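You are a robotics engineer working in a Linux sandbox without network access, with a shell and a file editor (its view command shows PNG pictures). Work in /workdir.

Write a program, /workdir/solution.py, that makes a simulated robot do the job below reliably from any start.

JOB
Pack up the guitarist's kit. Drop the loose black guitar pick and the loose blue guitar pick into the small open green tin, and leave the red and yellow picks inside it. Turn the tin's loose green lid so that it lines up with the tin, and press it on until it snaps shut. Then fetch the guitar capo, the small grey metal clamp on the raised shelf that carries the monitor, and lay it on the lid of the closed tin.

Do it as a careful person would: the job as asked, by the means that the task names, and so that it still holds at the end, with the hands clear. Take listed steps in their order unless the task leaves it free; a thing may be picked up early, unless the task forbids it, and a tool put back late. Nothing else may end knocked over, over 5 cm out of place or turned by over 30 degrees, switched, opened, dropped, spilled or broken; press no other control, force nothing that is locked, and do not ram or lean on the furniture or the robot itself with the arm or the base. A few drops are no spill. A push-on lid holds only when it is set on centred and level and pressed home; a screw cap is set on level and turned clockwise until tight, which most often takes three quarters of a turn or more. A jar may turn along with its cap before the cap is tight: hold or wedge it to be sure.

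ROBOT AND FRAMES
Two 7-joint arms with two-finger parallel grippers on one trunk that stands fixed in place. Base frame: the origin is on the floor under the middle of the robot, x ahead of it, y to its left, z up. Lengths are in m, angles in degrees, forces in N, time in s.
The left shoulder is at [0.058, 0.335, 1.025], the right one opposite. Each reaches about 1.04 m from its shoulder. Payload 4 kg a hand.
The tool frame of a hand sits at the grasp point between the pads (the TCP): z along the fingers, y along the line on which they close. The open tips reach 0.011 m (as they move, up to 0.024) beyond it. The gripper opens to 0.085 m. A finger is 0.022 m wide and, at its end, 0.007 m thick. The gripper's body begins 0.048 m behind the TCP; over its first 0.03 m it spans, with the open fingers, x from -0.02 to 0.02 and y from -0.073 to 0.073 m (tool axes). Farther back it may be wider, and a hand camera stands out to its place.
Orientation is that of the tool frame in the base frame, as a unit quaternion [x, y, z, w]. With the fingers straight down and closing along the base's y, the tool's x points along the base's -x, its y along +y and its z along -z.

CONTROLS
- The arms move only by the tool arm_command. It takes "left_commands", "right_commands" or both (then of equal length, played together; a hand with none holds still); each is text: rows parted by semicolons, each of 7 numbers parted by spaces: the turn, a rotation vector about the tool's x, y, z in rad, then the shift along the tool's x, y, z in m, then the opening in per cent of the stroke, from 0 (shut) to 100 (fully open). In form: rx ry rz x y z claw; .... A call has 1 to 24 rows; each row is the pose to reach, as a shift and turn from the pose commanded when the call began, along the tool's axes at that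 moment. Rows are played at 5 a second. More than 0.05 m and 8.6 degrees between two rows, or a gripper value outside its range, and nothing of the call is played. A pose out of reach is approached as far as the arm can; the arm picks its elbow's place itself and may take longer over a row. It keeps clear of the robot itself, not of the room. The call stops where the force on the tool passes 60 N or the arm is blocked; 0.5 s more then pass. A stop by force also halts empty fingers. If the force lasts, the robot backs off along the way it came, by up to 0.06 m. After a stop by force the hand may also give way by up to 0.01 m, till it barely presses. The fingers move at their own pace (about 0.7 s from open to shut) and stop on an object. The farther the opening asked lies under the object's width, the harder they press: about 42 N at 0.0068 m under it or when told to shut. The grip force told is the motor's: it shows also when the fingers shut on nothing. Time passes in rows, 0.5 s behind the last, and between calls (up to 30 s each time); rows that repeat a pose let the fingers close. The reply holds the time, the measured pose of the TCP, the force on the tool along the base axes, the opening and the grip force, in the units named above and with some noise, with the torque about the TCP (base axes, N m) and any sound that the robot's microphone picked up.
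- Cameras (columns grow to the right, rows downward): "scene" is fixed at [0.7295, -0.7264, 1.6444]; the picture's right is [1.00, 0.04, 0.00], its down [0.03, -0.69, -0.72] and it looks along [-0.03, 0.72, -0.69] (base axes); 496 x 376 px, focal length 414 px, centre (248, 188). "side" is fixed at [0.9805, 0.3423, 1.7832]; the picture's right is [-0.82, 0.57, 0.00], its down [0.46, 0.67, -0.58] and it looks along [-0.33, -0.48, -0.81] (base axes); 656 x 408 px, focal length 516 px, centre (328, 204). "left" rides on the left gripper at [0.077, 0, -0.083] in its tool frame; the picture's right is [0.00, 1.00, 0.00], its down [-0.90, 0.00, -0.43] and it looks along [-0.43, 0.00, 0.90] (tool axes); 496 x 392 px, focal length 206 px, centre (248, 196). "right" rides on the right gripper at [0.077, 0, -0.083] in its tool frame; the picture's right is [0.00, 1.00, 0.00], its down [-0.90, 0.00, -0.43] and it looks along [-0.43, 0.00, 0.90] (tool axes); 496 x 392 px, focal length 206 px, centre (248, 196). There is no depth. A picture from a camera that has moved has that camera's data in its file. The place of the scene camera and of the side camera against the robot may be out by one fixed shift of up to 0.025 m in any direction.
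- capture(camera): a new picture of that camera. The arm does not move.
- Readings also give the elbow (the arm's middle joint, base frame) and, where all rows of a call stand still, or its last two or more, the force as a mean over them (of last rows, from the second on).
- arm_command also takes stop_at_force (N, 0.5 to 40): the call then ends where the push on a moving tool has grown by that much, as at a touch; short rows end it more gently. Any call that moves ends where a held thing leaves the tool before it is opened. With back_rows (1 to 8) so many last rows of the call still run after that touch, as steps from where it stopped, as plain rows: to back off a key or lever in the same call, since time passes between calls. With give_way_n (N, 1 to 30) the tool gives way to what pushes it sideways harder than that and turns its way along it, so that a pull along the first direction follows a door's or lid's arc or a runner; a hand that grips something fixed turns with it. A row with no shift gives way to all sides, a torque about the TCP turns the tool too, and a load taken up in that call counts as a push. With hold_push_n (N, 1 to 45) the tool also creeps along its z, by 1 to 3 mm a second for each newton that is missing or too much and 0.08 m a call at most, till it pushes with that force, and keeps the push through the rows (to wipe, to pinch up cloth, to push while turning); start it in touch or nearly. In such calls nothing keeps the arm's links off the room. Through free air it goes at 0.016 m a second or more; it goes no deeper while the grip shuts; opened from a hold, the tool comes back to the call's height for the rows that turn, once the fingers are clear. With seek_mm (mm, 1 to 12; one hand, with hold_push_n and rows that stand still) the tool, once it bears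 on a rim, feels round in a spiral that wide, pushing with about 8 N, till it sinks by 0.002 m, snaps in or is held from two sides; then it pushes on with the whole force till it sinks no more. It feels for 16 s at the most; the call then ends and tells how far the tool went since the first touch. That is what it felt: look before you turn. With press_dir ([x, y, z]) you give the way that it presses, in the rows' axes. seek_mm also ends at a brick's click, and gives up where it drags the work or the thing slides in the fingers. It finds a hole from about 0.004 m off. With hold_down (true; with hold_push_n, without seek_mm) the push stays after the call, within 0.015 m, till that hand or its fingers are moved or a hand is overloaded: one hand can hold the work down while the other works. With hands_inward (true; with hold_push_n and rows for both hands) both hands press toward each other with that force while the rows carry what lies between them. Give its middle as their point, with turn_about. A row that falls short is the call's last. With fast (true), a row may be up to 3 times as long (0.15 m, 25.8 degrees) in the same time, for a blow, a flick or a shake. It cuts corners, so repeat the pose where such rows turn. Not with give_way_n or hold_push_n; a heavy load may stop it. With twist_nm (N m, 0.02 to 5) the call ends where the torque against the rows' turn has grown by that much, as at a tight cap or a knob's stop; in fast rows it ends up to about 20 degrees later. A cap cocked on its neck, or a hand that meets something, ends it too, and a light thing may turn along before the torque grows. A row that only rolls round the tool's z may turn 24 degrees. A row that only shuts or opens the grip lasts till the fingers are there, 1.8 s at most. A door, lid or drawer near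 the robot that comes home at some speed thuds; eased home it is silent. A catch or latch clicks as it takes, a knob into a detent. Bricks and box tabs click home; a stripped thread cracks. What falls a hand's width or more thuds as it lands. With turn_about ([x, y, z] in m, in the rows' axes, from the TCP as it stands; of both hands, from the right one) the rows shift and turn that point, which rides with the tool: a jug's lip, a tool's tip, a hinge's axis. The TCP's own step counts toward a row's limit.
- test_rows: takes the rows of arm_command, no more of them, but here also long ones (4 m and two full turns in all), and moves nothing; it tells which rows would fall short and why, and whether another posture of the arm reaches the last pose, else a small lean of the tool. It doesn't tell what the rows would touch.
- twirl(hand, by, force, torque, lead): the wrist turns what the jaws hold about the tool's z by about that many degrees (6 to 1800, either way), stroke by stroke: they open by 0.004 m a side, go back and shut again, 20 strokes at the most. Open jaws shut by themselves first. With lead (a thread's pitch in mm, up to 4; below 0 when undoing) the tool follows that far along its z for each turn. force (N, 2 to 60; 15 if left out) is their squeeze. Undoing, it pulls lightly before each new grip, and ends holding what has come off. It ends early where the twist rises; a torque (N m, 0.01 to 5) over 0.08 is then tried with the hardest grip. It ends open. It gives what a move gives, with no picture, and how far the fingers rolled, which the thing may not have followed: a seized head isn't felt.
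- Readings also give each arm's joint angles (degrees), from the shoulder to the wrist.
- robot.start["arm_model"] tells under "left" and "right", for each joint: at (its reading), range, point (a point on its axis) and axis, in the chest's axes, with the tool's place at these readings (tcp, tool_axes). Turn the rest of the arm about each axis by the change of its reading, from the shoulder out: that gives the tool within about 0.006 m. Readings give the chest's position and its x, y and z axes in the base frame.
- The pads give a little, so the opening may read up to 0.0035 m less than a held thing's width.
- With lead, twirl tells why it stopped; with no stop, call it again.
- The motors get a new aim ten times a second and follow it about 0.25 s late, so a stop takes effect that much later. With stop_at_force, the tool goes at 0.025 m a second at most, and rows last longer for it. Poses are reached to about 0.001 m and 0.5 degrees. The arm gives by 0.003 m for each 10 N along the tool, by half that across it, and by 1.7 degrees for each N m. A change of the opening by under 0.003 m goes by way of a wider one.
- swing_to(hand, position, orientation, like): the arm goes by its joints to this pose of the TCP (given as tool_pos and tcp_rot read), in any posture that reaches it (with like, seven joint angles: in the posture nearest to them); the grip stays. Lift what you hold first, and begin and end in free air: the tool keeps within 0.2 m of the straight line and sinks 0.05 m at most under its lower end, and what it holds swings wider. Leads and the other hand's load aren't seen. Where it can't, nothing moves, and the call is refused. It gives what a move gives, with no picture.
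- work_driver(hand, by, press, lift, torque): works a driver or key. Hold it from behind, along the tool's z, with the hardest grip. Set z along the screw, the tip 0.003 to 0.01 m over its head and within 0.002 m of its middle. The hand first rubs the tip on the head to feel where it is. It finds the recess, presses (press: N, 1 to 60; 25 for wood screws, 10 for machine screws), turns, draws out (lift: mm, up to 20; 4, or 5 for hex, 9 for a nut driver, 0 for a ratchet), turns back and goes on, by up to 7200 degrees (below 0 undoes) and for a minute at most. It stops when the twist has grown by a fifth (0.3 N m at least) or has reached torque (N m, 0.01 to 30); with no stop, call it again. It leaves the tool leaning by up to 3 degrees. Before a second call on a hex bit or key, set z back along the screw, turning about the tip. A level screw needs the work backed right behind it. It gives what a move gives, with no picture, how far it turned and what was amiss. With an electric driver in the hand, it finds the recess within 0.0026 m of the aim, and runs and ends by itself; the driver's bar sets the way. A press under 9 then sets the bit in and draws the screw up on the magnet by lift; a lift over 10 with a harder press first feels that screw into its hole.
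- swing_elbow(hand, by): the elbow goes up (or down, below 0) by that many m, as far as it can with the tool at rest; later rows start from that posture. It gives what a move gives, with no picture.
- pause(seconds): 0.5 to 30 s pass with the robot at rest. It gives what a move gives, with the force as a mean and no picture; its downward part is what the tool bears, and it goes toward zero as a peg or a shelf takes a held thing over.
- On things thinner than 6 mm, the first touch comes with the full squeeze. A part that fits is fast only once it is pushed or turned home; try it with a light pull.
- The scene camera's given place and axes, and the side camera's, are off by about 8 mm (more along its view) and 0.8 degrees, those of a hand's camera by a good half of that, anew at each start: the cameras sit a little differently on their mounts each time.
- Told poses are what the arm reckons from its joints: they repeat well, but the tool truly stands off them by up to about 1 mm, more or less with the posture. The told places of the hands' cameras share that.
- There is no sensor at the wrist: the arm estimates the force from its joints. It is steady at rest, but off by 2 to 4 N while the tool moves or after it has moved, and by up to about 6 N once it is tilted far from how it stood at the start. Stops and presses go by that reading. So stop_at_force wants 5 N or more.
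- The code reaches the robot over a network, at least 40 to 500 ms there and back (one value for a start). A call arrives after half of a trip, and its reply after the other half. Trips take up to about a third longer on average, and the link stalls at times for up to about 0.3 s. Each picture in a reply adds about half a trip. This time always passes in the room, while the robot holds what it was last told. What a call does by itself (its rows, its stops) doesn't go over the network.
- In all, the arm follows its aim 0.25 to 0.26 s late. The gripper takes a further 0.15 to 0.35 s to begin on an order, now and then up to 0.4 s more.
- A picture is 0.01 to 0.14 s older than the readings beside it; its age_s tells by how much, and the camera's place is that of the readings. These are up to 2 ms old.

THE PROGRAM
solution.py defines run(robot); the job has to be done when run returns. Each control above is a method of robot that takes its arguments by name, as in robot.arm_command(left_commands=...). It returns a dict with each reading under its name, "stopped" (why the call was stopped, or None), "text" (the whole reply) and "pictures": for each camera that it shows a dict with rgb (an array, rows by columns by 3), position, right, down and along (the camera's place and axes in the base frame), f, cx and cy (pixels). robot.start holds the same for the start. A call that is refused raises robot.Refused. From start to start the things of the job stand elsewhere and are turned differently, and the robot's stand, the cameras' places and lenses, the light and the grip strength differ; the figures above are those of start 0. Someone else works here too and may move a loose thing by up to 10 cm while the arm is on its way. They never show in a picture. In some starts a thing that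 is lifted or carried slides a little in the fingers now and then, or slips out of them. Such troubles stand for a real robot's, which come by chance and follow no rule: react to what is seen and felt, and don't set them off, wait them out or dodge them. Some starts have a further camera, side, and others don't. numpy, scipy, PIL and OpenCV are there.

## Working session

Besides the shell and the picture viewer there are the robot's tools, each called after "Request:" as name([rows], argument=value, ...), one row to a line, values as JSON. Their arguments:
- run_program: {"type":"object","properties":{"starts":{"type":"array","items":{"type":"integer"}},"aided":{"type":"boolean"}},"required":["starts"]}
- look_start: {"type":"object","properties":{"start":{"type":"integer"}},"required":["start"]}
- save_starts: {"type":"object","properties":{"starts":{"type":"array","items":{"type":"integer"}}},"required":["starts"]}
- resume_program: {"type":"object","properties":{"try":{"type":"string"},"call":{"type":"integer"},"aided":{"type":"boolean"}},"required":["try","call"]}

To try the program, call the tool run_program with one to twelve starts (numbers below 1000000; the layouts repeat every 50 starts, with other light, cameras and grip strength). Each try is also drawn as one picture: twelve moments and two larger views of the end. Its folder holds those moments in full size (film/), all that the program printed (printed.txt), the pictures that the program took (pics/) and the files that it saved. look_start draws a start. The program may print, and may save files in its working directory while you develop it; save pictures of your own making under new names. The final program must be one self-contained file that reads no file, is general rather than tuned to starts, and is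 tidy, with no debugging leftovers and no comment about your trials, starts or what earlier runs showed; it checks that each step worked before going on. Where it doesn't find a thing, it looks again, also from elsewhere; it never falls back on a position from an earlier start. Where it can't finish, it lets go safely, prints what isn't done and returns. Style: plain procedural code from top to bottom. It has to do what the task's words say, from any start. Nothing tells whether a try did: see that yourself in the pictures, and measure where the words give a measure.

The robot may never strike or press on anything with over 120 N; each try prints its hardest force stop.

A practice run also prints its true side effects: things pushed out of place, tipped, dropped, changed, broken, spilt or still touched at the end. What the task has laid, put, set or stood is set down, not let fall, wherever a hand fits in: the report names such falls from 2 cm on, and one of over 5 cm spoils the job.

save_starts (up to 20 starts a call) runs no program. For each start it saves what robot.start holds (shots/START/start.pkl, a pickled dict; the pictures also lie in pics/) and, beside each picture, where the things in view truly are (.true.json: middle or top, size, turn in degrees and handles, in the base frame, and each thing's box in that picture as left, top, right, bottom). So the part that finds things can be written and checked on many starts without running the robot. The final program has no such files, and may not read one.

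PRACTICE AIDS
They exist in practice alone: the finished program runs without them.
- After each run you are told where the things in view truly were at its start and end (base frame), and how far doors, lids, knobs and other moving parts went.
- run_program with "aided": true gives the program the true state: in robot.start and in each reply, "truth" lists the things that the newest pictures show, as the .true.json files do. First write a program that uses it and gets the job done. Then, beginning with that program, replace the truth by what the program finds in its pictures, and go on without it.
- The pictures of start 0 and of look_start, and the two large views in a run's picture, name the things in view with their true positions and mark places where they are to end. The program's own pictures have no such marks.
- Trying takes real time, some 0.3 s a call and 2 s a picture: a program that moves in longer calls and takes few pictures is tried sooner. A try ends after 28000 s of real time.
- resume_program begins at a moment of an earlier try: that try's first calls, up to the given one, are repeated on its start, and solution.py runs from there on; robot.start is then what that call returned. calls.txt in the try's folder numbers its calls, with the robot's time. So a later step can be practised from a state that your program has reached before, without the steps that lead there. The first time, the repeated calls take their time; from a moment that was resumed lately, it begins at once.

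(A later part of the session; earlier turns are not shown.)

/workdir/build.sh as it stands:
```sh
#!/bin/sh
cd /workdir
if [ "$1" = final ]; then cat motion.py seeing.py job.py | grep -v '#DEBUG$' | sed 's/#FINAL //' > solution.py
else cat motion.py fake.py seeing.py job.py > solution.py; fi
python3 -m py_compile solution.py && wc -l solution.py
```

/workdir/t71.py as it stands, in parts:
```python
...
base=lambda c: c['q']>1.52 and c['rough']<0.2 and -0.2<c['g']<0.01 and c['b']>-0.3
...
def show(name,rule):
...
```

```bash
cd /workdir && sed -n 1,440p job.py
```

```text
# ---------------------------------------------------------------- looking

def snapshot(hand):
    reply = state['robot'].capture(camera=hand)
    state['truth'] = reply.get('truth')#DEBUG
    picture = reply['pictures'][hand]
    picture['position'] = picture['position'] - state[hand]['too_high'] * UP
    log_view(hand, picture, reply)#DEBUG
    return make_view(picture, tool_pose(hand), float(read(hand, 'finger_gap')))


def look(hand):
    return corrected(snapshot(hand), state[hand]['mount'], state[hand]['cast'])


def possible(name, place):
    """Whether a thing can lie here: a loose pick on the bare desk, the lid on the tin only after it was handled."""
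    if name in state['loose']:
        in_tin = 'tin' in state['places'] and outside(place, state['places']['tin'], TIN) < 0
        return not (in_tin or on_keys(place, 0))
    return name != 'lid' or state['lid_handled'] or not on_tin(place)


def note(views):
    """Records where these views show the boxes and the loose picks; returns the names seen."""
    found = []
    for view in views:
        sightings = find_boxes(view)
        if state['loose']:
            sightings += find_picks(view, DESK + PICK_HEIGHT, WORK_AREA, 0.7)
        found += [(min(quality, 1.5) - apart(place, view['tool'][0]), name, place)
                  for quality, name, place in sightings]
    seen = {}
    for name in ('tin', state['cover'], *state['loose']):
        place = best([sighting for sighting in found if possible(*sighting[1:])], name)
        if place is not None:
            seen[name] = state['places'][name] = place
    report(seen)#DEBUG
    return list(seen)


def survey():
    """Looks over the desk with both hands, which also shows how each camera sits on its hand and how it tints."""
    views = []
    for hand in SHOULDER:
        own = []
        for x, y, az, lean in LOOKOUTS[:6]:
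            if hand_for(y) == hand:
                travel(hand, np.array([x, y, LOOKOUT_HEIGHT]), az, lean, FULL_GAP)
                own.append(snapshot(hand))
        mount = fit_mount(own)
        cast = fit_cast([corrected(view, mount, 0) for view in own])
        state[hand].update(mount=mount, cast=cast)
        say('MOUNT', hand, mount, cast)#DEBUG
        views += [corrected(view, mount, cast) for view in own]
    state['keyboard'] = find_keyboard(views)
    note(views)
    say('KEYBOARD', state['keyboard'])#DEBUG


def hand_for(y):
    return 'left' if y > 0.1 else 'right'


def lookouts(near):
    """Views of the desk from one lookout after another, the nearest first."""
    for x, y, az, lean in sorted(LOOKOUTS, key=lambda spot: apart((spot[0] + 0.1, spot[1]), near)):
        travel(hand_for(y), np.array([x, y, LOOKOUT_HEIGHT]), az, lean, FULL_GAP)
        yield look(hand_for(y))


def search(name):
    """Looks for a thing that isn't where it was thought to be; tells whether it was found."""
    say('SEARCH', name)#DEBUG
    near = state['places'].pop(name, (0.7, 0.1))
    return any(name in note([view]) for view in lookouts(near))


def search_from(hand, name):
    """Looks for a thing that the hand has just left."""
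    state['places'][name] = state[hand]['pos']
    return search(name)


def known(name):
    return name in state['places'] or search(name)


def moved(place, before, period):
    return (apart(place, before) > 0.008 or abs(place[2] - before[2]) > 0.01
            or abs(wrap(place[3] - before[3], period)) > 10)


def refit(view, name):
    """Measures a thing anew at its known place, even if dim or half hidden; tells whether it is there."""
    known_place = state['places'][name]
    if name in state['loose']:
        found = find_picks(view, known_place[2], around(known_place, 0.03), 0.3)
        found = [pick for pick in found if pick[1] == name and not moved(pick[2], known_place, 360)]
    else:
        found = fit_box(view, name, known_place, (0.01, 0.01, 0, 6), (0.002, 0.002, 1, 2), 0.35)
    state['places'].update({name: place for _, _, place in found})
    report({name: place for _, _, place in found})#DEBUG
    return bool(found)


# ---------------------------------------------------------------- making room

def let_go(hand):
    move(hand, gap=min(FULL_GAP, read(hand, 'finger_gap') + 0.016), hold=2)
    lift_clear(hand, DESK + 0.07)


def free_spot(hand):
    """The nearest point at the hand's height that lies over a free part of the desk, with a free way to it."""
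    arm, options = state[hand], []
    boxes = [place for name, place in state['places'].items() if name not in state['loose']]
    for spot in filter(free_desk, desk_grid(arm['pos'][2])):
        if all(apart(spot, box) > 0.125 for box in boxes) and reachable(hand, spot, arm['az'], arm['lean']):
            way = np.linspace(arm['pos'], spot, 8)
            blocked = sum(crowding(pos, arm['az'], arm['lean'], arm['gap'], None) for pos in way)
            options.append((apart(spot, arm['pos']) + blocked / 200, spot))
    return min(options, key=lambda option: option[0])[1] if options else arm['pos']


def set_aside(hand, holds):
    """Lays what the hand still holds on the nearest free part of the desk, and lifts the hand away."""
    if holds(hand):
        carry(hand, free_spot(hand), None, None, holds)
    if holds(hand):
        feel_down(hand, at_height(state[hand]['pos'], DESK))
    let_go(hand)


def touch_top(hand, place):
    """Sets the shut fingertips on a thing; tells whether they got down to it."""
    az, lean = state[hand]['az'], state[hand]['lean']
    pos = place[:3] - toe(az, lean, 0)
    move(hand, gap=0, hold=2)
    move(hand, aim(hand, pos) + 0.012 * UP, az, lean, stop_at_force=8)
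    return feel_down(hand, at_height(state[hand]['pos'], pos[2] - 0.006)) < 0.013


def plan_slide(place, name):
    """The hand, heading and lean that get the fingertips onto a thing, and how far past its middle; or None."""
    options = []
    for hand, az, lean, past in itertools.product(SHOULDER, range(-90, 91, 10), (25, 35, 45, 55), (5, 2, -1)):
        pos = place[:3] + past / 1000 * unit(az) - toe(az, lean, 0)
        if in_reach(hand, pos + 0.035 * UP, az, lean) and clearance(pos, az, lean, 0, furniture()) > -0.002:
            cost = crowding(pos, az, lean, 0, name) + lean / 60 + abs(wrap(az - bearing(hand, pos))) / 120 - past / 7
            options.append((cost, hand, az, lean, past / 1000))
    return min(options)[1:] if options else None


def drag(hand, point, by):
    """Sets the fingertips on a thing at this point and draws it over the desk, so far or else to a free spot."""
    if touch_top(hand, point):
        rise(hand, -0.004)
        move(hand, free_spot(hand) if by is None else state[hand]['pos'] + by, step=0.006, stop_at_force=15)
    rise(hand, 0.05)


def slide(name, by=None):
    """One go at dragging a pick or the lid to where it can be gripped; tells whether it is worth going on."""
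    expected = state['places'][name]
    plan = plan_slide(expected, name)
    say('SLIDE', name, plan)#DEBUG
    if plan is None:
        return False
    hand, az, lean, past = plan
    above = expected[:3] + past * unit(az) - toe(az, lean, 0) + 0.035 * UP
    travel(hand, above - 0.06 * unit(az), az, lean, 0)
    note([look(hand)])
    if moved(state['places'][name], expected, 180):
        return True
    move(hand, above)
    drag(hand, state['places'].pop(name)[:3] + past * unit(az), by)
    return search_from(hand, name)


# ---------------------------------------------------------------- picks

def pinch_pose(pick, way, flip, lean):
    """TCP and heading that put the fingertips' low corners on the desk at both ends of a pinch."""
    turn, width, forward, left, _ = PINCHES[way]
    az = pick[3] + turn + flip
    middle = pick[:3] + forward * unit(pick[3]) + left * unit(pick[3] + 90) - PICK_HEIGHT * UP
    return middle - PICK_HEIGHT / np.tan(np.radians(2 * lean)) * unit(az) - toe(az, lean, width + 0.007), az


def plan_pinch(name, misses, goes):
    """The hand, way, side and lean that reach the pick with most room, or None; ways tried in vain cost more."""
    pick, options = state['places'][name], []
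    for hand, way, flip, lean in itertools.product(SHOULDER, range(len(PINCHES)), (-90, 90), (17, 23, 29, 35, 42, 49)):
        pos, az = pinch_pose(pick, way, flip, lean)
        tight = crowding(pos, az, lean, PINCHES[way][1] + 0.007, name)
        if reachable(hand, pos, az, lean, 0.03) and tight < 5:
            in_vain = max(misses.count((hand, way, flip)), goes.count((hand, way, flip)) - 1)
            cost = (tight + 1.1 * (way > 0) + abs(lean - PINCHES[way][4]) / 50 + 0.2 * state[hand]['parked']
                    + abs(wrap(az - bearing(hand, pos))) / 120 + 0.25 * in_vain)
            options.append((cost, hand, way, flip, lean))
    return min(options)[1:] if options else None


def holds_pick(hand):
    return read(hand, 'finger_force') > 0.45


def topple(hand, pos):
    """Lays a pick flat that may have landed on its edge, where it hardly shows from above."""
    move(hand, pos + 0.012 * UP, gap=0.036, stop_at_force=8)
    for gap in (0.012, 0.036):
        move(hand, gap=gap, hold=2)


def pinch(name, plan, misses):
    """One go at lifting a pick by its rim; tells whether the hand holds it."""
    hand, way, flip, lean = plan
    expected, width = state['places'][name], PINCHES[way][1]
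    pos, az = pinch_pose(expected, way, flip, lean)
    travel(hand, pos + 0.03 * UP, az, lean, 0.05)
    view = look(hand)
    if name not in note([view]) and not refit(view, name):
        if misses:
            topple(hand, pos)
        misses.append((hand, way, flip))
        search(name)
        return False
    if moved(state['places'][name], expected, 360):
        return False
    pos, az = pinch_pose(state['places'][name], way, flip, lean)
    # After misses the aim varies, in case the camera is off.
    pos = aim(hand, pos) + (0, 0, -0.001, 0.001, -0.002)[len(misses) % 5] * unit(az)
    move(hand, pos + 0.015 * UP, az, gap=width + 0.007, stop_at_force=8)
    if touch_desk(hand, pos):
        # A light squeeze holds the thin rim; a hard one rides over it.
        rise(hand, -0.0015, gap=width - (0.0015, 0.0019, 0.0012)[len(misses) % 3], hold=2)
        rise(hand, 0.01, step=0.004)
        say('PINCH', name, plan, holds_pick(hand))#DEBUG
        if holds_pick(hand):
            return True
    misses.append((hand, way, flip))
    move(hand, gap=width + 0.007, hold=1)
    return False


def over_tin(hand, z):
    """A pose with the fingertips over the middle of the tin, as near to the present lean as reach allows."""
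    tin = state['places']['tin']
    for aside, lean in itertools.product((0, 25, -25, 50), np.arange(state[hand]['lean'], 62, 3)):
        az = bearing(hand, tin) + aside
        pos = at_height(tin, z) - toe(az, lean, 0.024)
        if reachable(hand, pos, az, lean, 0.02):
            break
    return pos, az, lean


def bring_to_tin(hand):
    """Carries the held pick low to the tin and down into it; tells whether it got there."""
    rise(hand, 0.022, step=0.01)
    for _ in range(4):
        expected = state['places']['tin']
        avoid = state['keyboard'] + [(place, LID) for name, place in state['places'].items() if name == 'lid']
        if not carry_over_desk(hand, *over_tin(hand, DESK + 0.032), holds_pick, avoid):
            break
        view = look(hand)
        if 'tin' not in note([view]) and not refit(view, 'tin'):
            arm = state[hand]
            carry(hand, *stand_off(hand, arm['pos'], arm['az'], arm['lean'], 0.07), None, holds_pick)
            if 'tin' not in note([look(hand)]):
                del state['places']['tin']
                break
        if apart(state['places']['tin'], expected) < 0.012:
            pos, az, lean = over_tin(hand, TIN_FLOOR + 0.007)
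            above = at_height(pos, state[hand]['pos'][2])
            return carry(hand, above, az, lean, holds_pick) and feel_down(hand, pos) < 0.008
    set_aside(hand, holds_pick)
    return False


def seen_in_tin(view, name):
    found = find_picks(view, TIN_FLOOR + 0.003, around(state['places']['tin'], 0.045), 0.38)
    say('INTIN', [(round(float(q), 2), n) for q, n, _ in found])#DEBUG
    return any(colour == name and outside(place, state['places']['tin'], TIN) < -0.01 for _, colour, place in found)


def seen_on_rim(view, name):
    """The place of a pick that lies across a corner of the tin's rim, or None."""
    tin, found = state['places']['tin'], []
    for sighting in find_picks(view, tin[2] + PICK_HEIGHT, around(tin, 0.06), 0.38):
        from_walls = TIN[:2] / 2 - abs(level_axes(tin[3]) @ (sighting[2] - tin)[:2])
        if from_walls.min() > -0.002 and from_walls.max() < 0.016:
            found.append(sighting)
    return best(found, name)


def wipe_in(hand, pick):
    """Draws a pick off the rim into the tin with the fingertips."""
    say('WIPE', pick)#DEBUG
    inward = unit(heading_to(pick, state['places']['tin']))
    travel(hand, *over_tin(hand, DESK + 0.05), 0)
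    touch_top(hand, pick[:3] + 0.003 * inward)
    move(hand, state[hand]['pos'] + 0.015 * inward - 0.002 * UP, step=0.003, stop_at_force=15)
    rise(hand, 0.04)


def landing(hand, name, let_go_inside):
    """Looks where a pick went that has left the fingers: 'tin', 'desk' or None."""
    for view in itertools.chain([look(hand)], lookouts(tcp(hand))):
        on_desk, tin_known = name in note([view]), 'tin' in state['places']
        on_rim = seen_on_rim(view, name) if tin_known else None
        if on_rim is not None:
            wipe_in(hand, on_rim)
        elif tin_known and (let_go_inside or not on_desk) and seen_in_tin(view, name):
            return 'tin'
        elif on_desk:
            return 'desk'
    return 'tin' if let_go_inside else None


def stow_pick(name):
    """Puts one loose pick into the tin; tells whether it is in there."""
    misses, goes, let_go_inside = [], [], False
    for _ in range(30):
        if not (known('tin') and known(name)):
            return let_go_inside
        plan = plan_pinch(name, misses, goes)
        if plan is None:
            if not slide(name):
                return False
            continue
        goes.append(plan[:3])
        if not pinch(name, plan, misses):
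            continue
        hand = plan[0]
        let_go_inside = bring_to_tin(hand)
        say('CARRIED', name, let_go_inside)#DEBUG
        move(hand, gap=state[hand]['gap'] + 0.008, hold=2)
        lift_clear(hand, DESK + 0.075)
        move(hand, gap=0.07, hold=1)
        where = landing(hand, name, let_go_inside)
        if where != 'desk':
            return where == 'tin'
    return False


# ---------------------------------------------------------------- lid

def lid_pose(place, toward, lean):
    """TCP and heading for jaws that span the width of a lid lying at this place."""
    az = facing(place, toward)
    back = min(0.008, 0.003 / np.tan(np.radians(lean)) - 0.003 * np.tan(np.radians(lean)))
    return place[:3] - (LID[2] - 0.001) * UP - back * unit(az) - toe(az, lean, LID[1]), az


def seat(tin):
    """The lid's place on a closed tin."""
    return np.array([tin[0], tin[1], CLOSED_TOP, tin[3]])


def plan_lid(tin, goes=()):
    """The hand, the headings at the lid and at a tin standing here, and the lean; ways often tried cost more."""
    lid, options = state['places']['lid'], []
    only_lifting = not lies_flat(lid)
    for hand, lean, flip, tin_flip in itertools.product(SHOULDER, range(12, 53, 5), (0, 180), (0, 180)):
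        pos, az = lid_pose(lid, lid[3] + flip, lean)
        end, end_az = lid_pose(seat(tin), tin[3] + tin_flip, lean)
        seatable = only_lifting or reachable(hand, end + [0.007, 0, 0], end_az, lean, 0.02)
        if seatable and reachable(hand, pos, az, lean, 0.035):
            in_vain = sum(1 + (go[3] == lean) for go in goes if go[0] == hand)
            cost = (crowding(pos, az, lean, 0.078, 'lid') + lean / 30 + 0.15 * max(0, in_vain - 6)
                    + max(0, 0.02 - clearance(end, end_az, lean, 0.078, furniture())) * 200
                    + (abs(wrap(az - bearing(hand, pos))) + abs(wrap(end_az - bearing(hand, end)))) / 200)
            options.append((cost, hand, az, end_az, lean))
    return min(options)[1:] if options else None


def inspect(hand, name, pos, az, lean):
    """Looks at a box from a pose close to it, or else from farther off; tells whether it is where it was expected."""
    expected = state['places'][name]
    travel(hand, pos, az, lean, FULL_GAP)
    view = look(hand)
    if name in note([view]) or refit(view, name):
        return not moved(state['places'][name], expected, 180)
    if not search(name) or moved(state['places'][name], expected, 180):
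        return False
    travel(hand, pos, az, lean, FULL_GAP)
    return True


def wall_pose(tin, side, flip, lean):
    """TCP and heading for jaws astride the end wall that lies on this side of the tin."""
    side = facing(tin, side)
    return tin[:3] + (TIN[0] / 2 - 0.001) * unit(side) - 0.009 * UP - toe(side + flip, lean, 0), side + flip


def plan_nudge(home):
    """The least pull and turn that bring the tin within reach but keep it near its home, and the grip for it."""
    tin, options = state['places']['tin'], []
    for size, sense in itertools.product(range(7, 23, 3), (1, -1, 0)):
        way = np.array([-PULL, 0, 0, sense])
        goal = tin + size * way
        if apart(goal, home) > 0.042 or abs(wrap(goal[3] - home[3], 180)) > 23 or not plan_lid(goal - 4 * way):
            continue
        in_the_way = sum(max(0, 0.003 + overlap(goal, TIN, *box))
                         for box in state['keyboard'] + [(state['places']['lid'], LID)])
        for hand, side, flip, lean in itertools.product(SHOULDER, (tin[3], tin[3] + 180), (90, -90), range(20, 56, 5)):
            pos, az = wall_pose(tin, side, flip, lean)
            if reachable(hand, pos, az, lean, 0.04) and reachable(hand, *wall_pose(goal, side, flip, lean), lean):
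                cost = size / 10 + (sense == 0) + lean / 60 + 100 * in_the_way + crowding(pos, az, lean, 0.02, 'tin')
                options.append((cost, size * way, hand, side, flip, lean))
    return min(options, key=lambda option: option[0])[1:] if options else None


def nudge_tin(by, hand, side, flip, lean):
    """Slides the tin over the desk by its wall."""
    pos, az = wall_pose(state['places']['tin'], side, flip, lean)
    if not inspect(hand, 'tin', pos + 0.04 * UP, az, lean):
        return
    tin = state['places']['tin']
    pos, az = wall_pose(tin, side, flip, lean)
    pos = aim(hand, pos)
    move(hand, pos + 0.03 * UP, az, gap=0.02, hold=2)
    if feel_down(hand, pos) < 0.004:
        move(hand, gap=0, hold=2)
        move(hand, *wall_pose(tin + by, side, flip, lean), step=0.003, stop_at_force=10)
        move(hand, gap=0.016, hold=2)
    rise(hand, 0.04)
    inspect(hand, 'tin', state[hand]['pos'], state[hand]['az'], lean)


def bring_in_reach(home):
    """One go at moving the tin or the lid to where a hand can work on it; tells whether it is worth going on."""
    if on_tin(state['places']['lid']):
        return slide('lid', [-0.015, 0, 0])
    nudge = plan_nudge(home)
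    say('NUDGE', nudge)#DEBUG
    if nudge is None:
```

```bash
cd /workdir && sed -n 441,865p job.py
```

```text
        return not free_desk(state['places']['lid']) and slide('lid')
    nudge_tin(*nudge)
    return True


def holds_lid(hand):
    """Whether the jaws grip the lid; the tin is narrower."""
    return read(hand, 'finger_force') > 3 and read(hand, 'finger_gap') > 0.0635


def lies_flat(lid):
    return lid[2] < DESK + LID[2] + 0.004 and not on_tin(lid)


def lid_grip(lid, tin, az):
    """Where to grip a lid, and the roll of the jaws. A lid that leans on the tin needs them low or aslant."""
    if lies_flat(lid) or apart(lid, tin) < 0.03:
        return lid, 0
    ahead, left = min((rim(tin, TIN) - lid[:2]) @ level_axes(az).T / LID[:2], key=np.linalg.norm)
    if abs(left) > abs(ahead):
        return np.array([lid[0], lid[1], DESK + 0.021, lid[3]]), np.copysign(18, left)
    lower = min(0.008, lid[2] - DESK - LID[2])
    return lid + [*(0.015 * unit(facing(lid, heading_to(tin, lid))) - lower * UP), 0], 0


def take_lid(hand, az, lean):
    """Grips the lid across its width and lifts it; tells whether the hand holds it."""
    lid, roll = lid_grip(state['places']['lid'], state['places']['tin'], facing(state['places']['lid'], az))
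    pos, az = lid_pose(lid, az, lean)
    roll = next((share * roll for share in (1, 0.7, 0.4) if in_reach(hand, pos, az, lean, share * roll)), 0)
    level = pos[2] + CLOSED_TOP + 0.02 - lid[2]
    pos = aim(hand, lid[:3] + frame(az, lean, roll) @ frame(az, lean).T @ (pos - lid[:3]))
    move(hand, pos + 0.015 * UP, az, gap=0.078 if lies_flat(lid) else FULL_GAP, roll=roll, stop_at_force=8)
    if lies_flat(lid) and not touch_desk(hand, at_height(pos, DESK - toe(az, lean, 0.078)[2])):
        return False
    if feel_down(hand, pos, roll=roll) > 0.005:
        return False
    move(hand, gap=0.055, roll=roll, hold=2)
    return holds_lid(hand) and carry(hand, at_height(state[hand]['pos'], level), az, lean, holds_lid, 0.01)


def held_lid(hand, view):
    """The place of the lid in the fingers, or None."""
    az, lean = state[hand]['az'], state[hand]['lean']
    guess = [*(tcp(hand) - lid_pose(np.array([0, 0, 0, az]), az, lean)[0]), az]
    return best(fit_box(view, 'lid', guess, (0.014, 0.014, 0.008, 4), (0.002, 0.002, 0.002, 2), 0.3), 'lid')


def bring_lid(hand, tin, az, lean):
    """Brings the held lid to just short of the tin; returns the lid's place if the tin is still there, else None."""
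    pos, az = lid_pose(seat(tin), az, lean)
    if not carry_over_desk(hand, *stand_off(hand, pos + 0.02 * UP, az, lean, 0.1), lean, holds_lid, state['keyboard']):
        return None
    view = look(hand)
    lid = held_lid(hand, view)
    if lid is None:
        return None
    hide(view, to_pixels(view, rectangle(LID), lid[None]))
    if fit_box(view, 'tin', tin, (0.003, 0.003, 0, 2), (0.0015, 0.0015, 1, 1), 0.35, enough=0.68):
        return lid
    seen = 'tin' in note([view]) or refit(view, 'tin')
    return lid if seen and not moved(state['places']['tin'], tin, 180) else None


def seat_lid(hand, lid, tin):
    """Puts the held lid on: tipped, it hooks a corner over the tin's, draws the tin into line and comes level."""
    arm = state[hand]
    az = facing(tin, arm['az'])
    lining_up = Rotation.from_rotvec(np.radians(wrap(tin[3] - lid[3], 180)) * UP)
    grip, axes = lining_up.apply(arm['pos'] - lid[:3]), lining_up.as_matrix() @ arm['axes']
    ahead, across = unit(az), unit(az + np.copysign(90, wrap(bearing(hand, tin) - az)))
    corner = -LID[0] / 2 * ahead - LID[1] / 2 * across - LID[2] * UP
    roomy = reachable(hand, *lid_pose(seat(tin), az, arm['lean']), arm['lean'] + TIPPING[0])
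    slope = np.cross(np.radians(TIPPING if roomy else LEAST_TIPPING) @ [ahead, across], UP)
    poses = []
    for shift, up, tipped in HOOKING:
        tip = Rotation.from_rotvec(tipped * slope)
        point = at_height(tin[:3] + corner, tin[2]) + (shift * (ahead + across) + up * UP) / 1000
        poses.append((point + tip.apply(grip - corner), tip.as_matrix() @ axes))
    if not carry(hand, poses[0][0], az, arm['lean'], holds_lid, 0.02):
        return False
    play(hand, poses, stop_at_force=9)
    if holds_lid(hand):
        feel_down(hand, at_height(arm['pos'], CLOSED_TOP - 0.002 + grip[2]))
    state['places']['tin'] = tin + [*(HOOKING[-1][0] - 1) * (ahead + across) / 1000, 0]
    return holds_lid(hand)


def press_lid(hand):
    """Presses the seated lid home; if it doesn't snap, looks where it lies."""
    touch_top(hand, seat(state['places']['tin']))
    for push in (25, 38):
        if not state['snapped']:
            move(hand, hold=7, hold_push_n=push, press_dir=(state[hand]['axes'].T @ -UP).tolist())
    # A push leaves the commanded pose deeper than the measured one, by an amount that only shows in free air.
    rise(hand, 0.05, hold=2)
    adopt(hand, *tool_pose(hand))
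    say('SNAP', state['snapped'])#DEBUG
    if not state['snapped']:
        search_from(hand, 'lid')


def press_if_lined_up(hand):
    """Presses a lid home that has slipped from the fingers onto the tin, if it lies in line with it."""
    lid, tin = state['places']['lid'], state['places']['tin']
    if apart(lid, tin) < 0.02 and abs(wrap(lid[3] - tin[3], 180)) < 6:
        state['places']['tin'] = np.array([lid[0], lid[1], tin[2], lid[3]])
        travel(hand, *over_tin(hand, CLOSED_TOP + 0.03), 0)
        press_lid(hand)


def put_lid_on(hand, lid_az, tin_az, lean):
    """One go at closing the tin. A lid on the tin or hard by it is only brought to a free part of the desk."""
    flat = lies_flat(state['places']['lid'])
    pos, az = lid_pose(seat(state['places']['tin']), tin_az, lean)
    # Measured from the pose in which the lid will go on, the camera's errors cancel.
    if flat and not inspect(hand, 'tin', pos + 0.018 * UP, az, lean):
        return
    measured = state['places']['tin']
    pos, az = lid_pose(state['places']['lid'], lid_az, lean)
    if not inspect(hand, 'lid', pos + 0.035 * UP, az, lean):
        return
    # A glimpse of the tin from over the lid counts only if it shows a clear move.
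    if flat and apart(state['places']['tin'], measured) < 0.02:
        state['places']['tin'] = measured
    lid, tin = state['places']['lid'], state['places']['tin']
    state['lid_handled'] = True
    if lies_flat(lid) and clearance(*lid_pose(lid, lid_az, lean), lean, 0.078, [(tin, TIN)]) < 0.001:
        slide('lid')
        return
    lid = bring_lid(hand, tin, tin_az, lean) if take_lid(hand, lid_az, lean) and flat else None
    if lid is not None and seat_lid(hand, lid, tin):
        move(hand, gap=0.078, hold=2)
        rise(hand, 0.03)
        if not state['snapped']:
            press_lid(hand)
    else:
        set_aside(hand, holds_lid)
        if not state['snapped'] and search_from(hand, 'lid') and flat:
            press_if_lined_up(hand)


def seen_shut(plan):
    """Whether the tin is seen with its lid on after the snap, at first from the pose in which the lid went on."""
    state.update(cover='closed tin', places={'closed tin': seat(state['places']['tin'])})
    if plan is None:
        return search('closed tin')
    hand, _, az, lean = plan
    pos, az = lid_pose(state['places']['closed tin'], az, lean)
    inspect(hand, 'closed tin', pos + 0.03 * UP, az, lean)
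    return 'closed tin' in state['places']


def close_tin():
    """Puts the lid on the tin and presses it home; tells whether it snapped and is seen shut."""
    state['snapped'], home, goes, going_on = False, None, [], True
    for _ in range(16):
        if not (going_on and known('lid') and known('tin')):
            return False
        plan = plan_lid(state['places']['tin'], goes)
        say('LID', plan)#DEBUG
        if plan is None:
            home = state['places']['tin'] if home is None else home
            going_on = bring_in_reach(home)
        else:
            goes.append(plan)
            put_lid_on(*plan)
        if state['snapped']:
            return seen_shut(plan)
    return False


# ---------------------------------------------------------------- capo

def capo_pose(capo, flip, lean):
    """TCP and heading for jaws that span the length of the capo's bar or, a quarter turn on, the capo's width."""
    az = capo[3] + flip
    middle, span = (-CAPO_MIDDLE, BAR[0]) if flip % 180 == 0 else (-0.0025, CAPO_WIDTH)
    pos = capo[:3] - (BAR[2] - 0.002) * UP + middle * unit(capo[3]) - toe(az, lean, span)
    while min(clearance(pos, az, lean, gap, state['keyboard']) for gap in (span, FULL_GAP)) < 0.002:
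        pos = pos + 0.001 * UP
    return pos, az


def holds_capo(hand):
    return read(hand, 'finger_force') > 3 and read(hand, 'finger_gap') > 0.035


def capo_on(lid, heading):
    return np.array([lid[0], lid[1], CLOSED_TOP + BAR[2], heading])


def plan_laying(hand, flip, lean):
    """Cost and heading at which this grip lays the capo on the lid, lengthwise if reach allows; or None."""
    lid, options = state['places']['closed tin'], []
    for heading in range(-180, 180, 10):
        pos, az = capo_pose(capo_on(lid, heading), flip, lean)
        if reachable(hand, pos, az, lean, 0.035):
            cost = abs(wrap(heading + 90 - lid[3], 180)) / 100 + (wrap(az - bearing(hand, pos)) / 50) ** 2
            options.append((cost + max(0, 0.02 - clearance(pos, az, lean, FULL_GAP, furniture())) * 200, heading))
    return min(options) if options else None


def turns_over(flip, lean):
    return flip % 180 == 90 and lean == TURNING_OVER[0]


def plan_capo(capo, misses):
    """The hand, side and lean with which the capo can be lifted and laid on the lid; grips that missed cost more."""
    options = []
    leans = (55, 62) if capo[2] > SHELF else (20, 30, 40, 50, 58)
    for hand, flip, lean in itertools.product(SHOULDER, (0, 90, 180, 270), leans):
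        pos, az = capo_pose(capo, flip, lean)
        laying = reachable(hand, pos + 0.01 * UP, az, lean, 0.02) and plan_laying(hand, flip, lean)
        if laying:
            cost = (crowding(pos, az, lean, FULL_GAP, None) + abs(wrap(az - bearing(hand, pos))) / 120 + laying[0] / 3
                    + (lean > 55) + 1.5 * misses.count(flip) + 4 * (not capo[4] and not turns_over(flip, lean)))
            options.append((cost, hand, flip, lean))
    return min(options)[1:] if options else None


def capo_on_shelf(view):
    return best(find_capo(view, SHELF + BAR[2], SHELF_AREA), 'capo')


def capo_below(view, area):
    """The place of a capo that lies on the closed tin or, within an area, on the desk or the keyboard; or None."""
    found = find_capo(view, CLOSED_TOP + BAR[2], around(state['places']['closed tin'], 0.04))
    found += find_capo(view, DESK + BAR[2], area)
    found += [sighting for sighting in find_capo(view, KEYS + BAR[2], area) if on_keys(sighting[2], 0.01)]
    return best([sighting for sighting in found
                 if sum(apart(sighting[2], place) < 0.015 for place in state['no_capo']) < 2], 'capo')


def capo_near(view, expected):
    """The capo's place in a close view, or None. Where it is expected a dim sighting will do, except on the keys."""
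    capo = capo_on_shelf(view) if expected[2] > SHELF else capo_below(view, around(expected, 0.12))
    if capo is not None or on_keys(expected, 0.01):
        return capo
    dim = find_capo(view, expected[2], around(expected, 0.07), 1.25)
    return best([sighting for sighting in dim if apart(sighting[2], expected) < 0.012], 'capo')


def search_capo(near):
    """Looks for the capo round a point: on the shelf if the point is that high, then on the desk."""
    say('SEARCH capo', near)#DEBUG
    if near[2] > SHELF:
        for x, y in SHELF_LOOKOUTS:
            travel('right', np.array([x, y, SHELF + 0.085]), 0, 55, FULL_GAP)
            capo = capo_on_shelf(look('right'))
            if capo is not None:
                return capo
    for view in lookouts(near):
        capo = capo_below(view, WHOLE_DESK)
        if capo is not None:
            return capo
    return None


def take_capo(capo, plan, misses):
    """Grips the capo and lifts it. Returns the place at which it was last seen, or None, and whether it is held."""
    hand, flip, lean = plan
    pos, az = capo_pose(capo, flip, lean)
    travel(hand, pos + 0.03 * UP - 0.015 * unit(az), az, lean, FULL_GAP)
    seen = capo_near(look(hand), capo)
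    report({'capo': seen})#DEBUG
    if seen is None:
        state['no_capo'].append(capo)
    elif moved(seen, capo, 360):
        return seen, False
    else:
        pos, az = capo_pose(seen, flip, lean)
        pos = aim(hand, pos)
        move(hand, pos + 0.022 * UP, az, stop_at_force=8)
        if feel_down(hand, pos) < 0.006:
            move(hand, gap=0.055 if flip % 180 == 0 else 0.03, hold=2)
            if carry(hand, state[hand]['pos'] + 0.012 * UP, az, lean, holds_capo, 0.005):
                return seen, True
        move(hand, gap=FULL_GAP, hold=2)
        rise(hand, 0.025)
    misses.append(flip)
    return seen, False


def look_past_capo(hand, flip):
    """A view with the held capo left out."""
    view, heading = look(hand), state[hand]['az'] - flip
    held = [*(tcp(hand) - capo_pose(np.array([0, 0, 0, heading]), flip, state[hand]['lean'])[0]), heading]
    hide(view, to_pixels(view, 1.1 * capo_outline(True), [held]))
    return view


def bring_capo(hand, flip, lean):
    """Carries the held capo to the closed tin and lowers it onto the lid; tells whether it rests there."""
    arm = state[hand]
    level = capo_pose(capo_on((0, 0), 0), flip, lean)[0][2] + 0.028
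    if arm['pos'][2] > SHELF and not carry(hand, np.array([0.84, *arm['pos'][1:]]), 0, lean, holds_capo):
        return False
    if not carry(hand, at_height(arm['pos'], level), None, lean, holds_capo):
        return False
    for _ in range(4):
        expected, laying = state['places']['closed tin'], plan_laying(hand, flip, lean)
        if laying is None:
            return False
        pos, az = capo_pose(capo_on(expected, laying[1]), flip, lean)
        for distance in (0.11, 0.17):
            spot, heading = stand_off(hand, at_height(pos, level), az, lean, distance)
            if not carry_over_desk(hand, spot, heading, lean, holds_capo, state['keyboard']):
                return False
            view = look_past_capo(hand, flip)
            if 'closed tin' in note([view]) or refit(view, 'closed tin'):
                break
        else:
            return False
        if apart(state['places']['closed tin'], expected) < 0.012:
            pos = pos + at_height(state['places']['closed tin'] - expected, 0)
            if not carry(hand, at_height(pos, level), az, lean, holds_capo):
                return False
            # A drooping capo touches early and is levelled by the next push.
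            for _ in range(3):
                if feel_down(hand, pos - 0.006 * UP) < 0.01:
                    break
            return holds_capo(hand)
    return False


def turn_over(hand, flip, lean):
    """Takes the overturned capo to where there is room and, if the grip allows, tips it right side up."""
    arm, options = state[hand], []
    for spot, az in itertools.product(desk_grid(DESK + 0.085), range(-120, 121, 30)):
        room = spot[0] > 0.59 and not on_keys(spot, 0.09) and apart(spot, state['places']['closed tin']) > 0.15
        if room and all(reachable(hand, spot, az, each) for each in (lean, *TURNING_OVER)):
            cost = sum(crowding(spot - 0.04 * UP, az, each, FULL_GAP, None) for each in TURNING_OVER)
            options.append((cost + apart(spot, arm['pos']) + abs(abs(az - bearing(hand, spot)) - 80) / 100, spot, az))
    if options:
        _, spot, az = min(options, key=lambda option: option[0])
        say('TURN OVER', spot, az)#DEBUG
        last_lean = TURNING_OVER[1] if turns_over(flip, lean) else lean
        way = (at_height(arm['pos'], spot[2]), None, lean), (spot, az, lean), (spot, az, last_lean)
        if all(carry(hand, *pose, holds_capo) for pose in way):
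            feel_down(hand, at_height(spot, DESK + 0.01))
            move(hand, gap=FULL_GAP, hold=2)


def draw_out(capo):
    """Drags a capo that has fallen hard by the rack into the open; returns its new place, or None."""
    point = np.array([min(capo[0], BEFORE_RACK + 0.04), capo[1], capo[2] + 0.003])
    plan = plan_slide(point, None) if capo[2] < SHELF and capo[0] > BEFORE_RACK + 0.005 else None
    say('DRAW OUT', plan)#DEBUG
    if plan is None:
        return None
    hand, az, lean, _ = plan
    travel(hand, point - toe(az, lean, 0) + 0.03 * UP, az, lean, 0)
    drag(hand, point, [BEFORE_RACK - capo[0], 0, 0])
    return search_capo(tcp(hand))


def lay_capo():
    """Fetches the capo and lays it on the lid; tells whether it is seen lying there."""
    capo, misses = search_capo(np.array([0.9, -0.3, SHELF + BAR[2]])), []
    for _ in range(16):
        if capo is None:
            return False
        plan = plan_capo(capo, misses)
        say('CAPO', capo, plan)#DEBUG
        if plan is None:
            capo = draw_out(capo)
            continue
        hand = plan[0]
        capo, held = take_capo(capo, plan, misses)
        laid = held and capo[4] and bring_capo(*plan)
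        if held: say('LAID', laid)#DEBUG
        if laid:
            let_go(hand)
            capo = capo_near(look(hand), capo_on(state['places']['closed tin'], 0))
        elif held:
            if not capo[4]:
                turn_over(*plan)
            tin_missed = capo[4] and holds_capo(hand)
            set_aside(hand, holds_capo)
            capo = search_capo(tcp(hand))
            if tin_missed and not search('closed tin'):
                return False
        if capo is None:
            capo = search_capo(tcp(hand))
        report({'capo': capo})#DEBUG
        lid = state['places']['closed tin']
        if laid and capo is not None and capo[4] and capo[2] > CLOSED_TOP and apart(capo, lid) < 0.016:
            return True
    return False


# ---------------------------------------------------------------- the job

def pack(todo):
    """Takes the steps in their order, and strikes each off the list once it is seen to be done."""
    survey()
    for name in ('black', 'blue'):
        if stow_pick(name):
            state['loose'].remove(name)
            state['places'].pop(name, None)
            todo.remove(f'{name} pick into the tin')
    if not state['loose'] and close_tin():
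        todo.remove('lid pressed on')
        if lay_capo():
            todo.remove('capo on the lid')


def run(robot):
    state.update(robot=robot, reply=robot.start, places={}, keyboard=[], loose=['black', 'blue'],
                 cover='lid', lid_handled=False, snapped=False, no_capo=[])
    for hand in SHOULDER:
        state[hand] = {'gap': FULL_GAP, 'parked': False, 'too_high': 0.0}
        adopt(hand, *tool_pose(hand))
    todo = ['black pick into the tin', 'blue pick into the tin', 'lid pressed on', 'capo on the lid']
    try:
        pack(todo)
    except robot.Refused as refusal:
        print('The robot refused a call:', refusal)
        for hand in filter(holds_pick, SHOULDER):
            set_aside(hand, holds_pick)
    finally: dump()#DEBUG
    for hand in SHOULDER:
        park(hand)
    print('Not done: ' + ', '.join(todo) if todo else 'Done.')
```

```bash
cd /workdir && cat t71.py; echo ------; cat t72.py; echo ------; cat t73.py; echo -----; cat e34.py; echo ----; cat exp.sh
```

```text
import pickle,numpy as np,itertools,cv2
from t65 import S,view_of
R=pickle.load(open('c70.pkl','rb'))
def label(c):
    t=c['truth']
    if t is None or t['centre'][2]>0.9 or S.apart(c['place'],t['centre'])>0.06: return 'neg'
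    up=t['tilt']<60
    head=t['yaw']+90+(0 if up else 180)
    if S.apart(c['place'],t['centre'])<0.012 and abs(S.wrap(c['place'][3]-head))<12: return 'pos' if up==bool(c['up']) else 'flipped'
    return 'near'
for c in R: c['label']=label(c)
base=lambda c: c['q']>1.52 and c['rough']<0.2 and -0.2<c['g']<0.01 and c['b']>-0.3
cur=lambda c: base(c) and c['lever']<0.123 and c['bright']>0 and c['leverblue']<=0.15
def show(name,rule):
    views={}
    for c in R: views.setdefault((c['d'],c['i']),[]).append(c)
    tally={}
    for k,cs in views.items():
        has=any(c['label']=='pos' for c in cs)
        ok=[c for c in cs if rule(c)]
        b=max(ok,key=lambda c:c['q']+0.1*c['up'])['label'] if ok else 'none'
        tally.setdefault((has,b),[]).append(k)
    print(name,{k:len(v) for k,v in sorted(tally.items())}); return tally
if __name__=='__main__':
    show('current',cur)
    for br,ro in itertools.product((0.4,0.5,0.6,0.7),(0.06,0.08,0.12)):
        show(f'or bright>{br} rough<{ro}',lambda c: base(c) and c['lever']<0.123 and c['bright']>0 and (c['leverblue']<=0.15 or c['bright']>br and c['rough']<ro))
    neg=[c for c in R if c['label']=='neg' and base(c) and c['lever']<0.123 and c['bright']>0.3]
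    print(len(neg))
    for c in sorted(neg,key=lambda c:c['rough'])[:25]: print(c['d'],c['i'],c['place'],{k:round(c[k],2) for k in ('up','q','rough','lever','bright','leverblue','g','b')})
------
from t71 import *
keys=('up','q','rough','lever','bright','leverblue','g','b')
neg=[c for c in R if c['label'] in('neg',) and base(c) and c['lever']<0.123 and c['bright']>0.2 and c['b']>0.0 and c['rough']<0.15]
for c in neg[:30]: print(c['d'],c['i'],c['place'],{k:round(c[k],2) for k in keys})
print()
for (d,i),cs in itertools.groupby([c for c in R if c['label'] in('pos',)],key=lambda c:(c['d'],c['i'])):
    c=max(cs,key=lambda c:c['q']); print(d,i,c['tag'],{k:round(c[k],2) for k in keys},cur(c))
new=lambda c: base(c) and c['lever']<0.123 and c['bright']>0 and (c['leverblue']<=0.15 or c['bright']>0.5 and c['rough']<0.07 and 0.1<c['b'] and c['g']<-0.03)
t=show('new',new); print({k:v for k,v in t.items() if k not in((False,'none'),(True,'pos'))})
------
from t71 import *
keys=('up','q','rough','lever','bright','leverblue','g','b')
new=lambda c: base(c) and c['lever']<0.123 and c['bright']>0 and (c['leverblue']<=0.15 or c['bright']>0.5 and c['rough']<0.07 and 0.1<c['b'] and c['g']<-0.03)
for d,i in [('111_start6', 15), ('111_start6', 16), ('111_start6', 17),('111_start22', 33),('111_start22', 23),('111_start22', 40), ('111_start3', 16),('111_start19', 17)]:
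    cs=[c for c in R if (c['d'],c['i'])==(d,i) and new(c)]
    print(d,i,cs[0]['truth'] and (cs[0]['truth']['centre'],cs[0]['truth']['yaw']))
    for c in sorted(cs,key=lambda c:-c['q']-0.1*c['up'])[:3]: print('   ',c['label'],c['place'],{k:round(c[k],2) for k in keys})
-----

def pack(todo):
    for h in SHOULDER:
        state[h]['gap'] = float(read(h, 'finger_gap')); lift_clear(h, DESK + 0.1)
    state.update(loose=[], cover='closed tin', lid_handled=True)
    survey()
    print('RESULT', known('closed tin') and lay_capo())
----
#!/bin/sh
cd /workdir; cat motion.py fake.py seeing.py job.py $1 > solution.py; python3 -m py_compile solution.py
```

```bash
cd /workdir && cat > t74.py <<'E'
from t71 import *
t0=show('cur',cur)
for lb in (0.2,0.24,0.26,0.28):
  for br,ro in ((0.5,0.07),(0.4,0.08),(0.3,0.1)):
    new=lambda c: base(c) and c['lever']<0.123 and c['bright']>0 and (c['leverblue']<=0.15 or c['bright']>br and c['rough']<ro and c['leverblue']<=lb)
    show(f'lb{lb} br{br} ro{ro}',new)
for lb in (0.18,0.2,0.22,0.24,0.26,0.28):
    new=lambda c: base(c) and c['lever']<0.123 and c['bright']>0 and (c['leverblue']<=lb)
    show(f'plain lb{lb}',new)
for lb in (0.1,0.12,0.15,0.18):
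    new=lambda c: base(c) and c['lever']<0.123 and c['bright']>0 and (c['leverblue']<=0.15 or c['bright']>0.4 and c['rough']<0.08 and c['leverblue']<c['b']+lb-0.1)
    show(f'rel lb{lb}',new)
E
python3 t74.py; python3 t73.py
```

```text
cur {(False, 'near'): 2, (False, 'neg'): 1, (False, 'none'): 122, (True, 'flipped'): 5, (True, 'near'): 1, (True, 'none'): 8, (True, 'pos'): 14}
lb0.2 br0.5 ro0.07 {(False, 'near'): 2, (False, 'neg'): 2, (False, 'none'): 121, (True, 'flipped'): 5, (True, 'near'): 1, (True, 'none'): 7, (True, 'pos'): 15}
lb0.2 br0.4 ro0.08 {(False, 'near'): 2, (False, 'neg'): 2, (False, 'none'): 121, (True, 'flipped'): 5, (True, 'near'): 1, (True, 'none'): 7, (True, 'pos'): 15}
lb0.2 br0.3 ro0.1 {(False, 'near'): 2, (False, 'neg'): 2, (False, 'none'): 121, (True, 'flipped'): 5, (True, 'near'): 1, (True, 'none'): 7, (True, 'pos'): 15}
lb0.24 br0.5 ro0.07 {(False, 'near'): 2, (False, 'neg'): 6, (False, 'none'): 117, (True, 'flipped'): 4, (True, 'near'): 1, (True, 'none'): 4, (True, 'pos'): 19}
lb0.24 br0.4 ro0.08 {(False, 'near'): 2, (False, 'neg'): 7, (False, 'none'): 116, (True, 'flipped'): 4, (True, 'near'): 1, (True, 'none'): 4, (True, 'pos'): 19}
lb0.24 br0.3 ro0.1 {(False, 'near'): 2, (False, 'neg'): 8, (False, 'none'): 115, (True, 'flipped'): 4, (True, 'near'): 1, (True, 'none'): 4, (True, 'pos'): 19}
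lb0.26 br0.5 ro0.07 {(False, 'near'): 2, (False, 'neg'): 9, (False, 'none'): 114, (True, 'flipped'): 5, (True, 'near'): 1, (True, 'neg'): 1, (True, 'none'): 4, (True, 'pos'): 17}
lb0.26 br0.4 ro0.08 {(False, 'near'): 2, (False, 'neg'): 11, (False, 'none'): 112, (True, 'flipped'): 5, (True, 'near'): 1, (True, 'neg'): 1, (True, 'none'): 4, (True, 'pos'): 17}
lb0.26 br0.3 ro0.1 {(False, 'near'): 2, (False, 'neg'): 12, (False, 'none'): 111, (True, 'flipped'): 5, (True, 'near'): 1, (True, 'neg'): 1, (True, 'none'): 4, (True, 'pos'): 17}
lb0.28 br0.5 ro0.07 {(False, 'near'): 2, (False, 'neg'): 14, (False, 'none'): 109, (True, 'flipped'): 5, (True, 'near'): 1, (True, 'neg'): 3, (True, 'none'): 3, (True, 'pos'): 16}
lb0.28 br0.4 ro0.08 {(False, 'near'): 2, (False, 'neg'): 19, (False, 'none'): 104, (True, 'flipped'): 5, (True, 'near'): 1, (True, 'neg'): 3, (True, 'none'): 3, (True, 'pos'): 16}
lb0.28 br0.3 ro0.1 {(False, 'near'): 2, (False, 'neg'): 20, (False, 'none'): 103, (True, 'flipped'): 5, (True, 'near'): 1, (True, 'neg'): 3, (True, 'none'): 3, (True, 'pos'): 16}
plain lb0.18 {(False, 'near'): 2, (False, 'neg'): 1, (False, 'none'): 122, (True, 'flipped'): 4, (True, 'near'): 2, (True, 'none'): 7, (True, 'pos'): 15}
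plain lb0.2 {(False, 'near'): 2, (False, 'neg'): 3, (False, 'none'): 120, (True, 'flipped'): 5, (True, 'near'): 2, (True, 'none'): 6, (True, 'pos'): 15}
plain lb0.22 {(False, 'near'): 2, (False, 'neg'): 8, (False, 'none'): 115, (True, 'flipped'): 5, (True, 'near'): 2, (True, 'neg'): 1, (True, 'none'): 5, (True, 'pos'): 15}
plain lb0.24 {(False, 'near'): 2, (False, 'neg'): 11, (False, 'none'): 112, (True, 'flipped'): 4, (True, 'near'): 2, (True, 'neg'): 2, (True, 'none'): 3, (True, 'pos'): 17}
plain lb0.26 {(False, 'near'): 2, (False, 'neg'): 15, (False, 'none'): 108, (True, 'flipped'): 5, (True, 'near'): 3, (True, 'neg'): 2, (True, 'none'): 3, (True, 'pos'): 15}
plain lb0.28 {(False, 'near'): 2, (False, 'neg'): 23, (False, 'none'): 100, (True, 'flipped'): 5, (True, 'near'): 3, (True, 'neg'): 4, (True, 'none'): 2, (True, 'pos'): 14}
rel lb0.1 {(False, 'near'): 2, (False, 'neg'): 3, (False, 'none'): 120, (True, 'flipped'): 5, (True, 'near'): 1, (True, 'neg'): 1, (True, 'none'): 4, (True, 'pos'): 17}
rel lb0.12 {(False, 'near'): 2, (False, 'neg'): 4, (False, 'none'): 119, (True, 'flipped'): 5, (True, 'near'): 1, (True, 'neg'): 1, (True, 'none'): 4, (True, 'pos'): 17}
rel lb0.15 {(False, 'near'): 2, (False, 'neg'): 4, (False, 'none'): 119, (True, 'flipped'): 5, (True, 'near'): 1, (True, 'neg'): 1, (True, 'none'): 4, (True, 'pos'): 17}
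rel lb0.18 {(False, 'near'): 2, (False, 'neg'): 4, (False, 'none'): 119, (True, 'flipped'): 5, (True, 'near'): 1, (True, 'neg'): 1, (True, 'none'): 4, (True, 'pos'): 17}
111_start6 15 ([0.753, -0.285, 0.84], -99.0)
    near [  0.7937  -0.2906   0.836  350.75  ] {'up': 1, 'q': 1.91, 'rough': 0.02, 'lever': 0.09, 'bright': 1.11, 'leverblue': 0.39, 'g': -0.07, 'b': 0.3}
    pos [  0.756  -0.284   0.836 168.75 ] {'up': 0, 'q': 1.98, 'rough': 0.02, 'lever': 0.1, 'bright': 1.1, 'leverblue': 0.23, 'g': -0.07, 'b': 0.31}
    flipped [  0.7564  -0.2797   0.836  171.5   ] {'up': 1, 'q': 1.86, 'rough': 0.02, 'lever': 0.04, 'bright': 1.1, 'leverblue': 0.22, 'g': -0.07, 'b': 0.3}
111_start6 16 ([0.753, -0.285, 0.84], -99.0)
    near [  0.7926  -0.2957   0.836  350.    ] {'up': 1, 'q': 1.89, 'rough': 0.03, 'lever': 0.08, 'bright': 0.66, 'leverblue': 0.42, 'g': -0.1, 'b': 0.27}
    pos [  0.7521  -0.2822   0.845  170.125 ] {'up': 0, 'q': 1.94, 'rough': 0.04, 'lever': 0.03, 'bright': 0.66, 'leverblue': -0.01, 'g': -0.09, 'b': 0.27}
    near [  0.7917  -0.291    0.845  351.    ] {'up': 1, 'q': 1.81, 'rough': 0.03, 'lever': 0.02, 'bright': 0.65, 'leverblue': 0.28, 'g': -0.1, 'b': 0.28}
111_start6 17 ([0.753, -0.285, 0.84], -99.0)
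    flipped [  0.753   -0.2862   0.845  170.    ] {'up': 1, 'q': 1.9, 'rough': 0.04, 'lever': 0.08, 'bright': 0.87, 'leverblue': 0.24, 'g': -0.09, 'b': 0.3}
    pos [  0.752  -0.289   0.845 170.375] {'up': 0, 'q': 1.91, 'rough': 0.05, 'lever': 0.04, 'bright': 0.88, 'leverblue': 0.24, 'g': -0.08, 'b': 0.3}
    flipped [  0.7552  -0.2816   0.836  171.25  ] {'up': 1, 'q': 1.78, 'rough': 0.03, 'lever': 0.1, 'bright': 0.88, 'leverblue': 0.24, 'g': -0.09, 'b': 0.3}
111_start22 33 ([0.695, -0.268, 0.834], -132.0)
    near [  0.7108  -0.2699   0.836  129.1875] {'up': 1, 'q': 1.81, 'rough': 0.05, 'lever': 0.05, 'bright': 0.07, 'leverblue': -0.02, 'g': -0.08, 'b': 0.04}
111_start22 23 ([0.695, -0.268, 0.834], -132.0)
    flipped [  0.7029  -0.2646   0.836  138.1875] {'up': 1, 'q': 1.72, 'rough': 0.02, 'lever': 0.12, 'bright': 1.02, 'leverblue': 0.05, 'g': -0.06, 'b': 0.34}
    flipped [  0.7024  -0.2648   0.836  138.4375] {'up': 1, 'q': 1.7, 'rough': 0.02, 'lever': 0.12, 'bright': 1.01, 'leverblue': 0.08, 'g': -0.06, 'b': 0.34}
    pos [  0.6976  -0.2685   0.845  138.75  ] {'up': 0, 'q': 1.75, 'rough': 0.02, 'lever': 0.03, 'bright': 1.01, 'leverblue': 0.13, 'g': -0.06, 'b': 0.34}
111_start22 40 ([0.695, -0.268, 0.834], -132.0)
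    near [  0.7106  -0.2558   0.845  133.0625] {'up': 1, 'q': 1.68, 'rough': 0.18, 'lever': 0.07, 'bright': 0.23, 'leverblue': -0.01, 'g': -0.09, 'b': -0.05}
    near [  0.6989  -0.2618   0.845  122.1875] {'up': 0, 'q': 1.55, 'rough': 0.14, 'lever': 0.12, 'bright': 0.25, 'leverblue': 0.02, 'g': -0.08, 'b': -0.07}
111_start3 16 ([0.844, -0.361, 0.831], 84.0)
    near [  0.8221  -0.3612   0.836  175.    ] {'up': 1, 'q': 1.61, 'rough': 0.11, 'lever': 0.09, 'bright': 0.11, 'leverblue': 0.11, 'g': -0.13, 'b': -0.1}
111_start19 17 ([0.61, -0.254, 0.83], 87.0)
    neg [  0.7425  -0.18     0.836  271.    ] {'up': 0, 'q': 1.67, 'rough': 0.05, 'lever': 0.1, 'bright': 0.11, 'leverblue': 0.03, 'g': -0.14, 'b': -0.3}
```

```bash
cd /workdir && ./build.sh final && awk 'length>120' solution.py | head; grep -n 'DEBUG\|say(\|truth\|open(\|report(\|trace(' solution.py; cp solution.py solution_final_f.py; for f in motion seeing job; do cp $f.py ${f}_112.py; done; python3 -m pyflakes solution.py 2>/dev/null
```

```text
1599 solution.py
```

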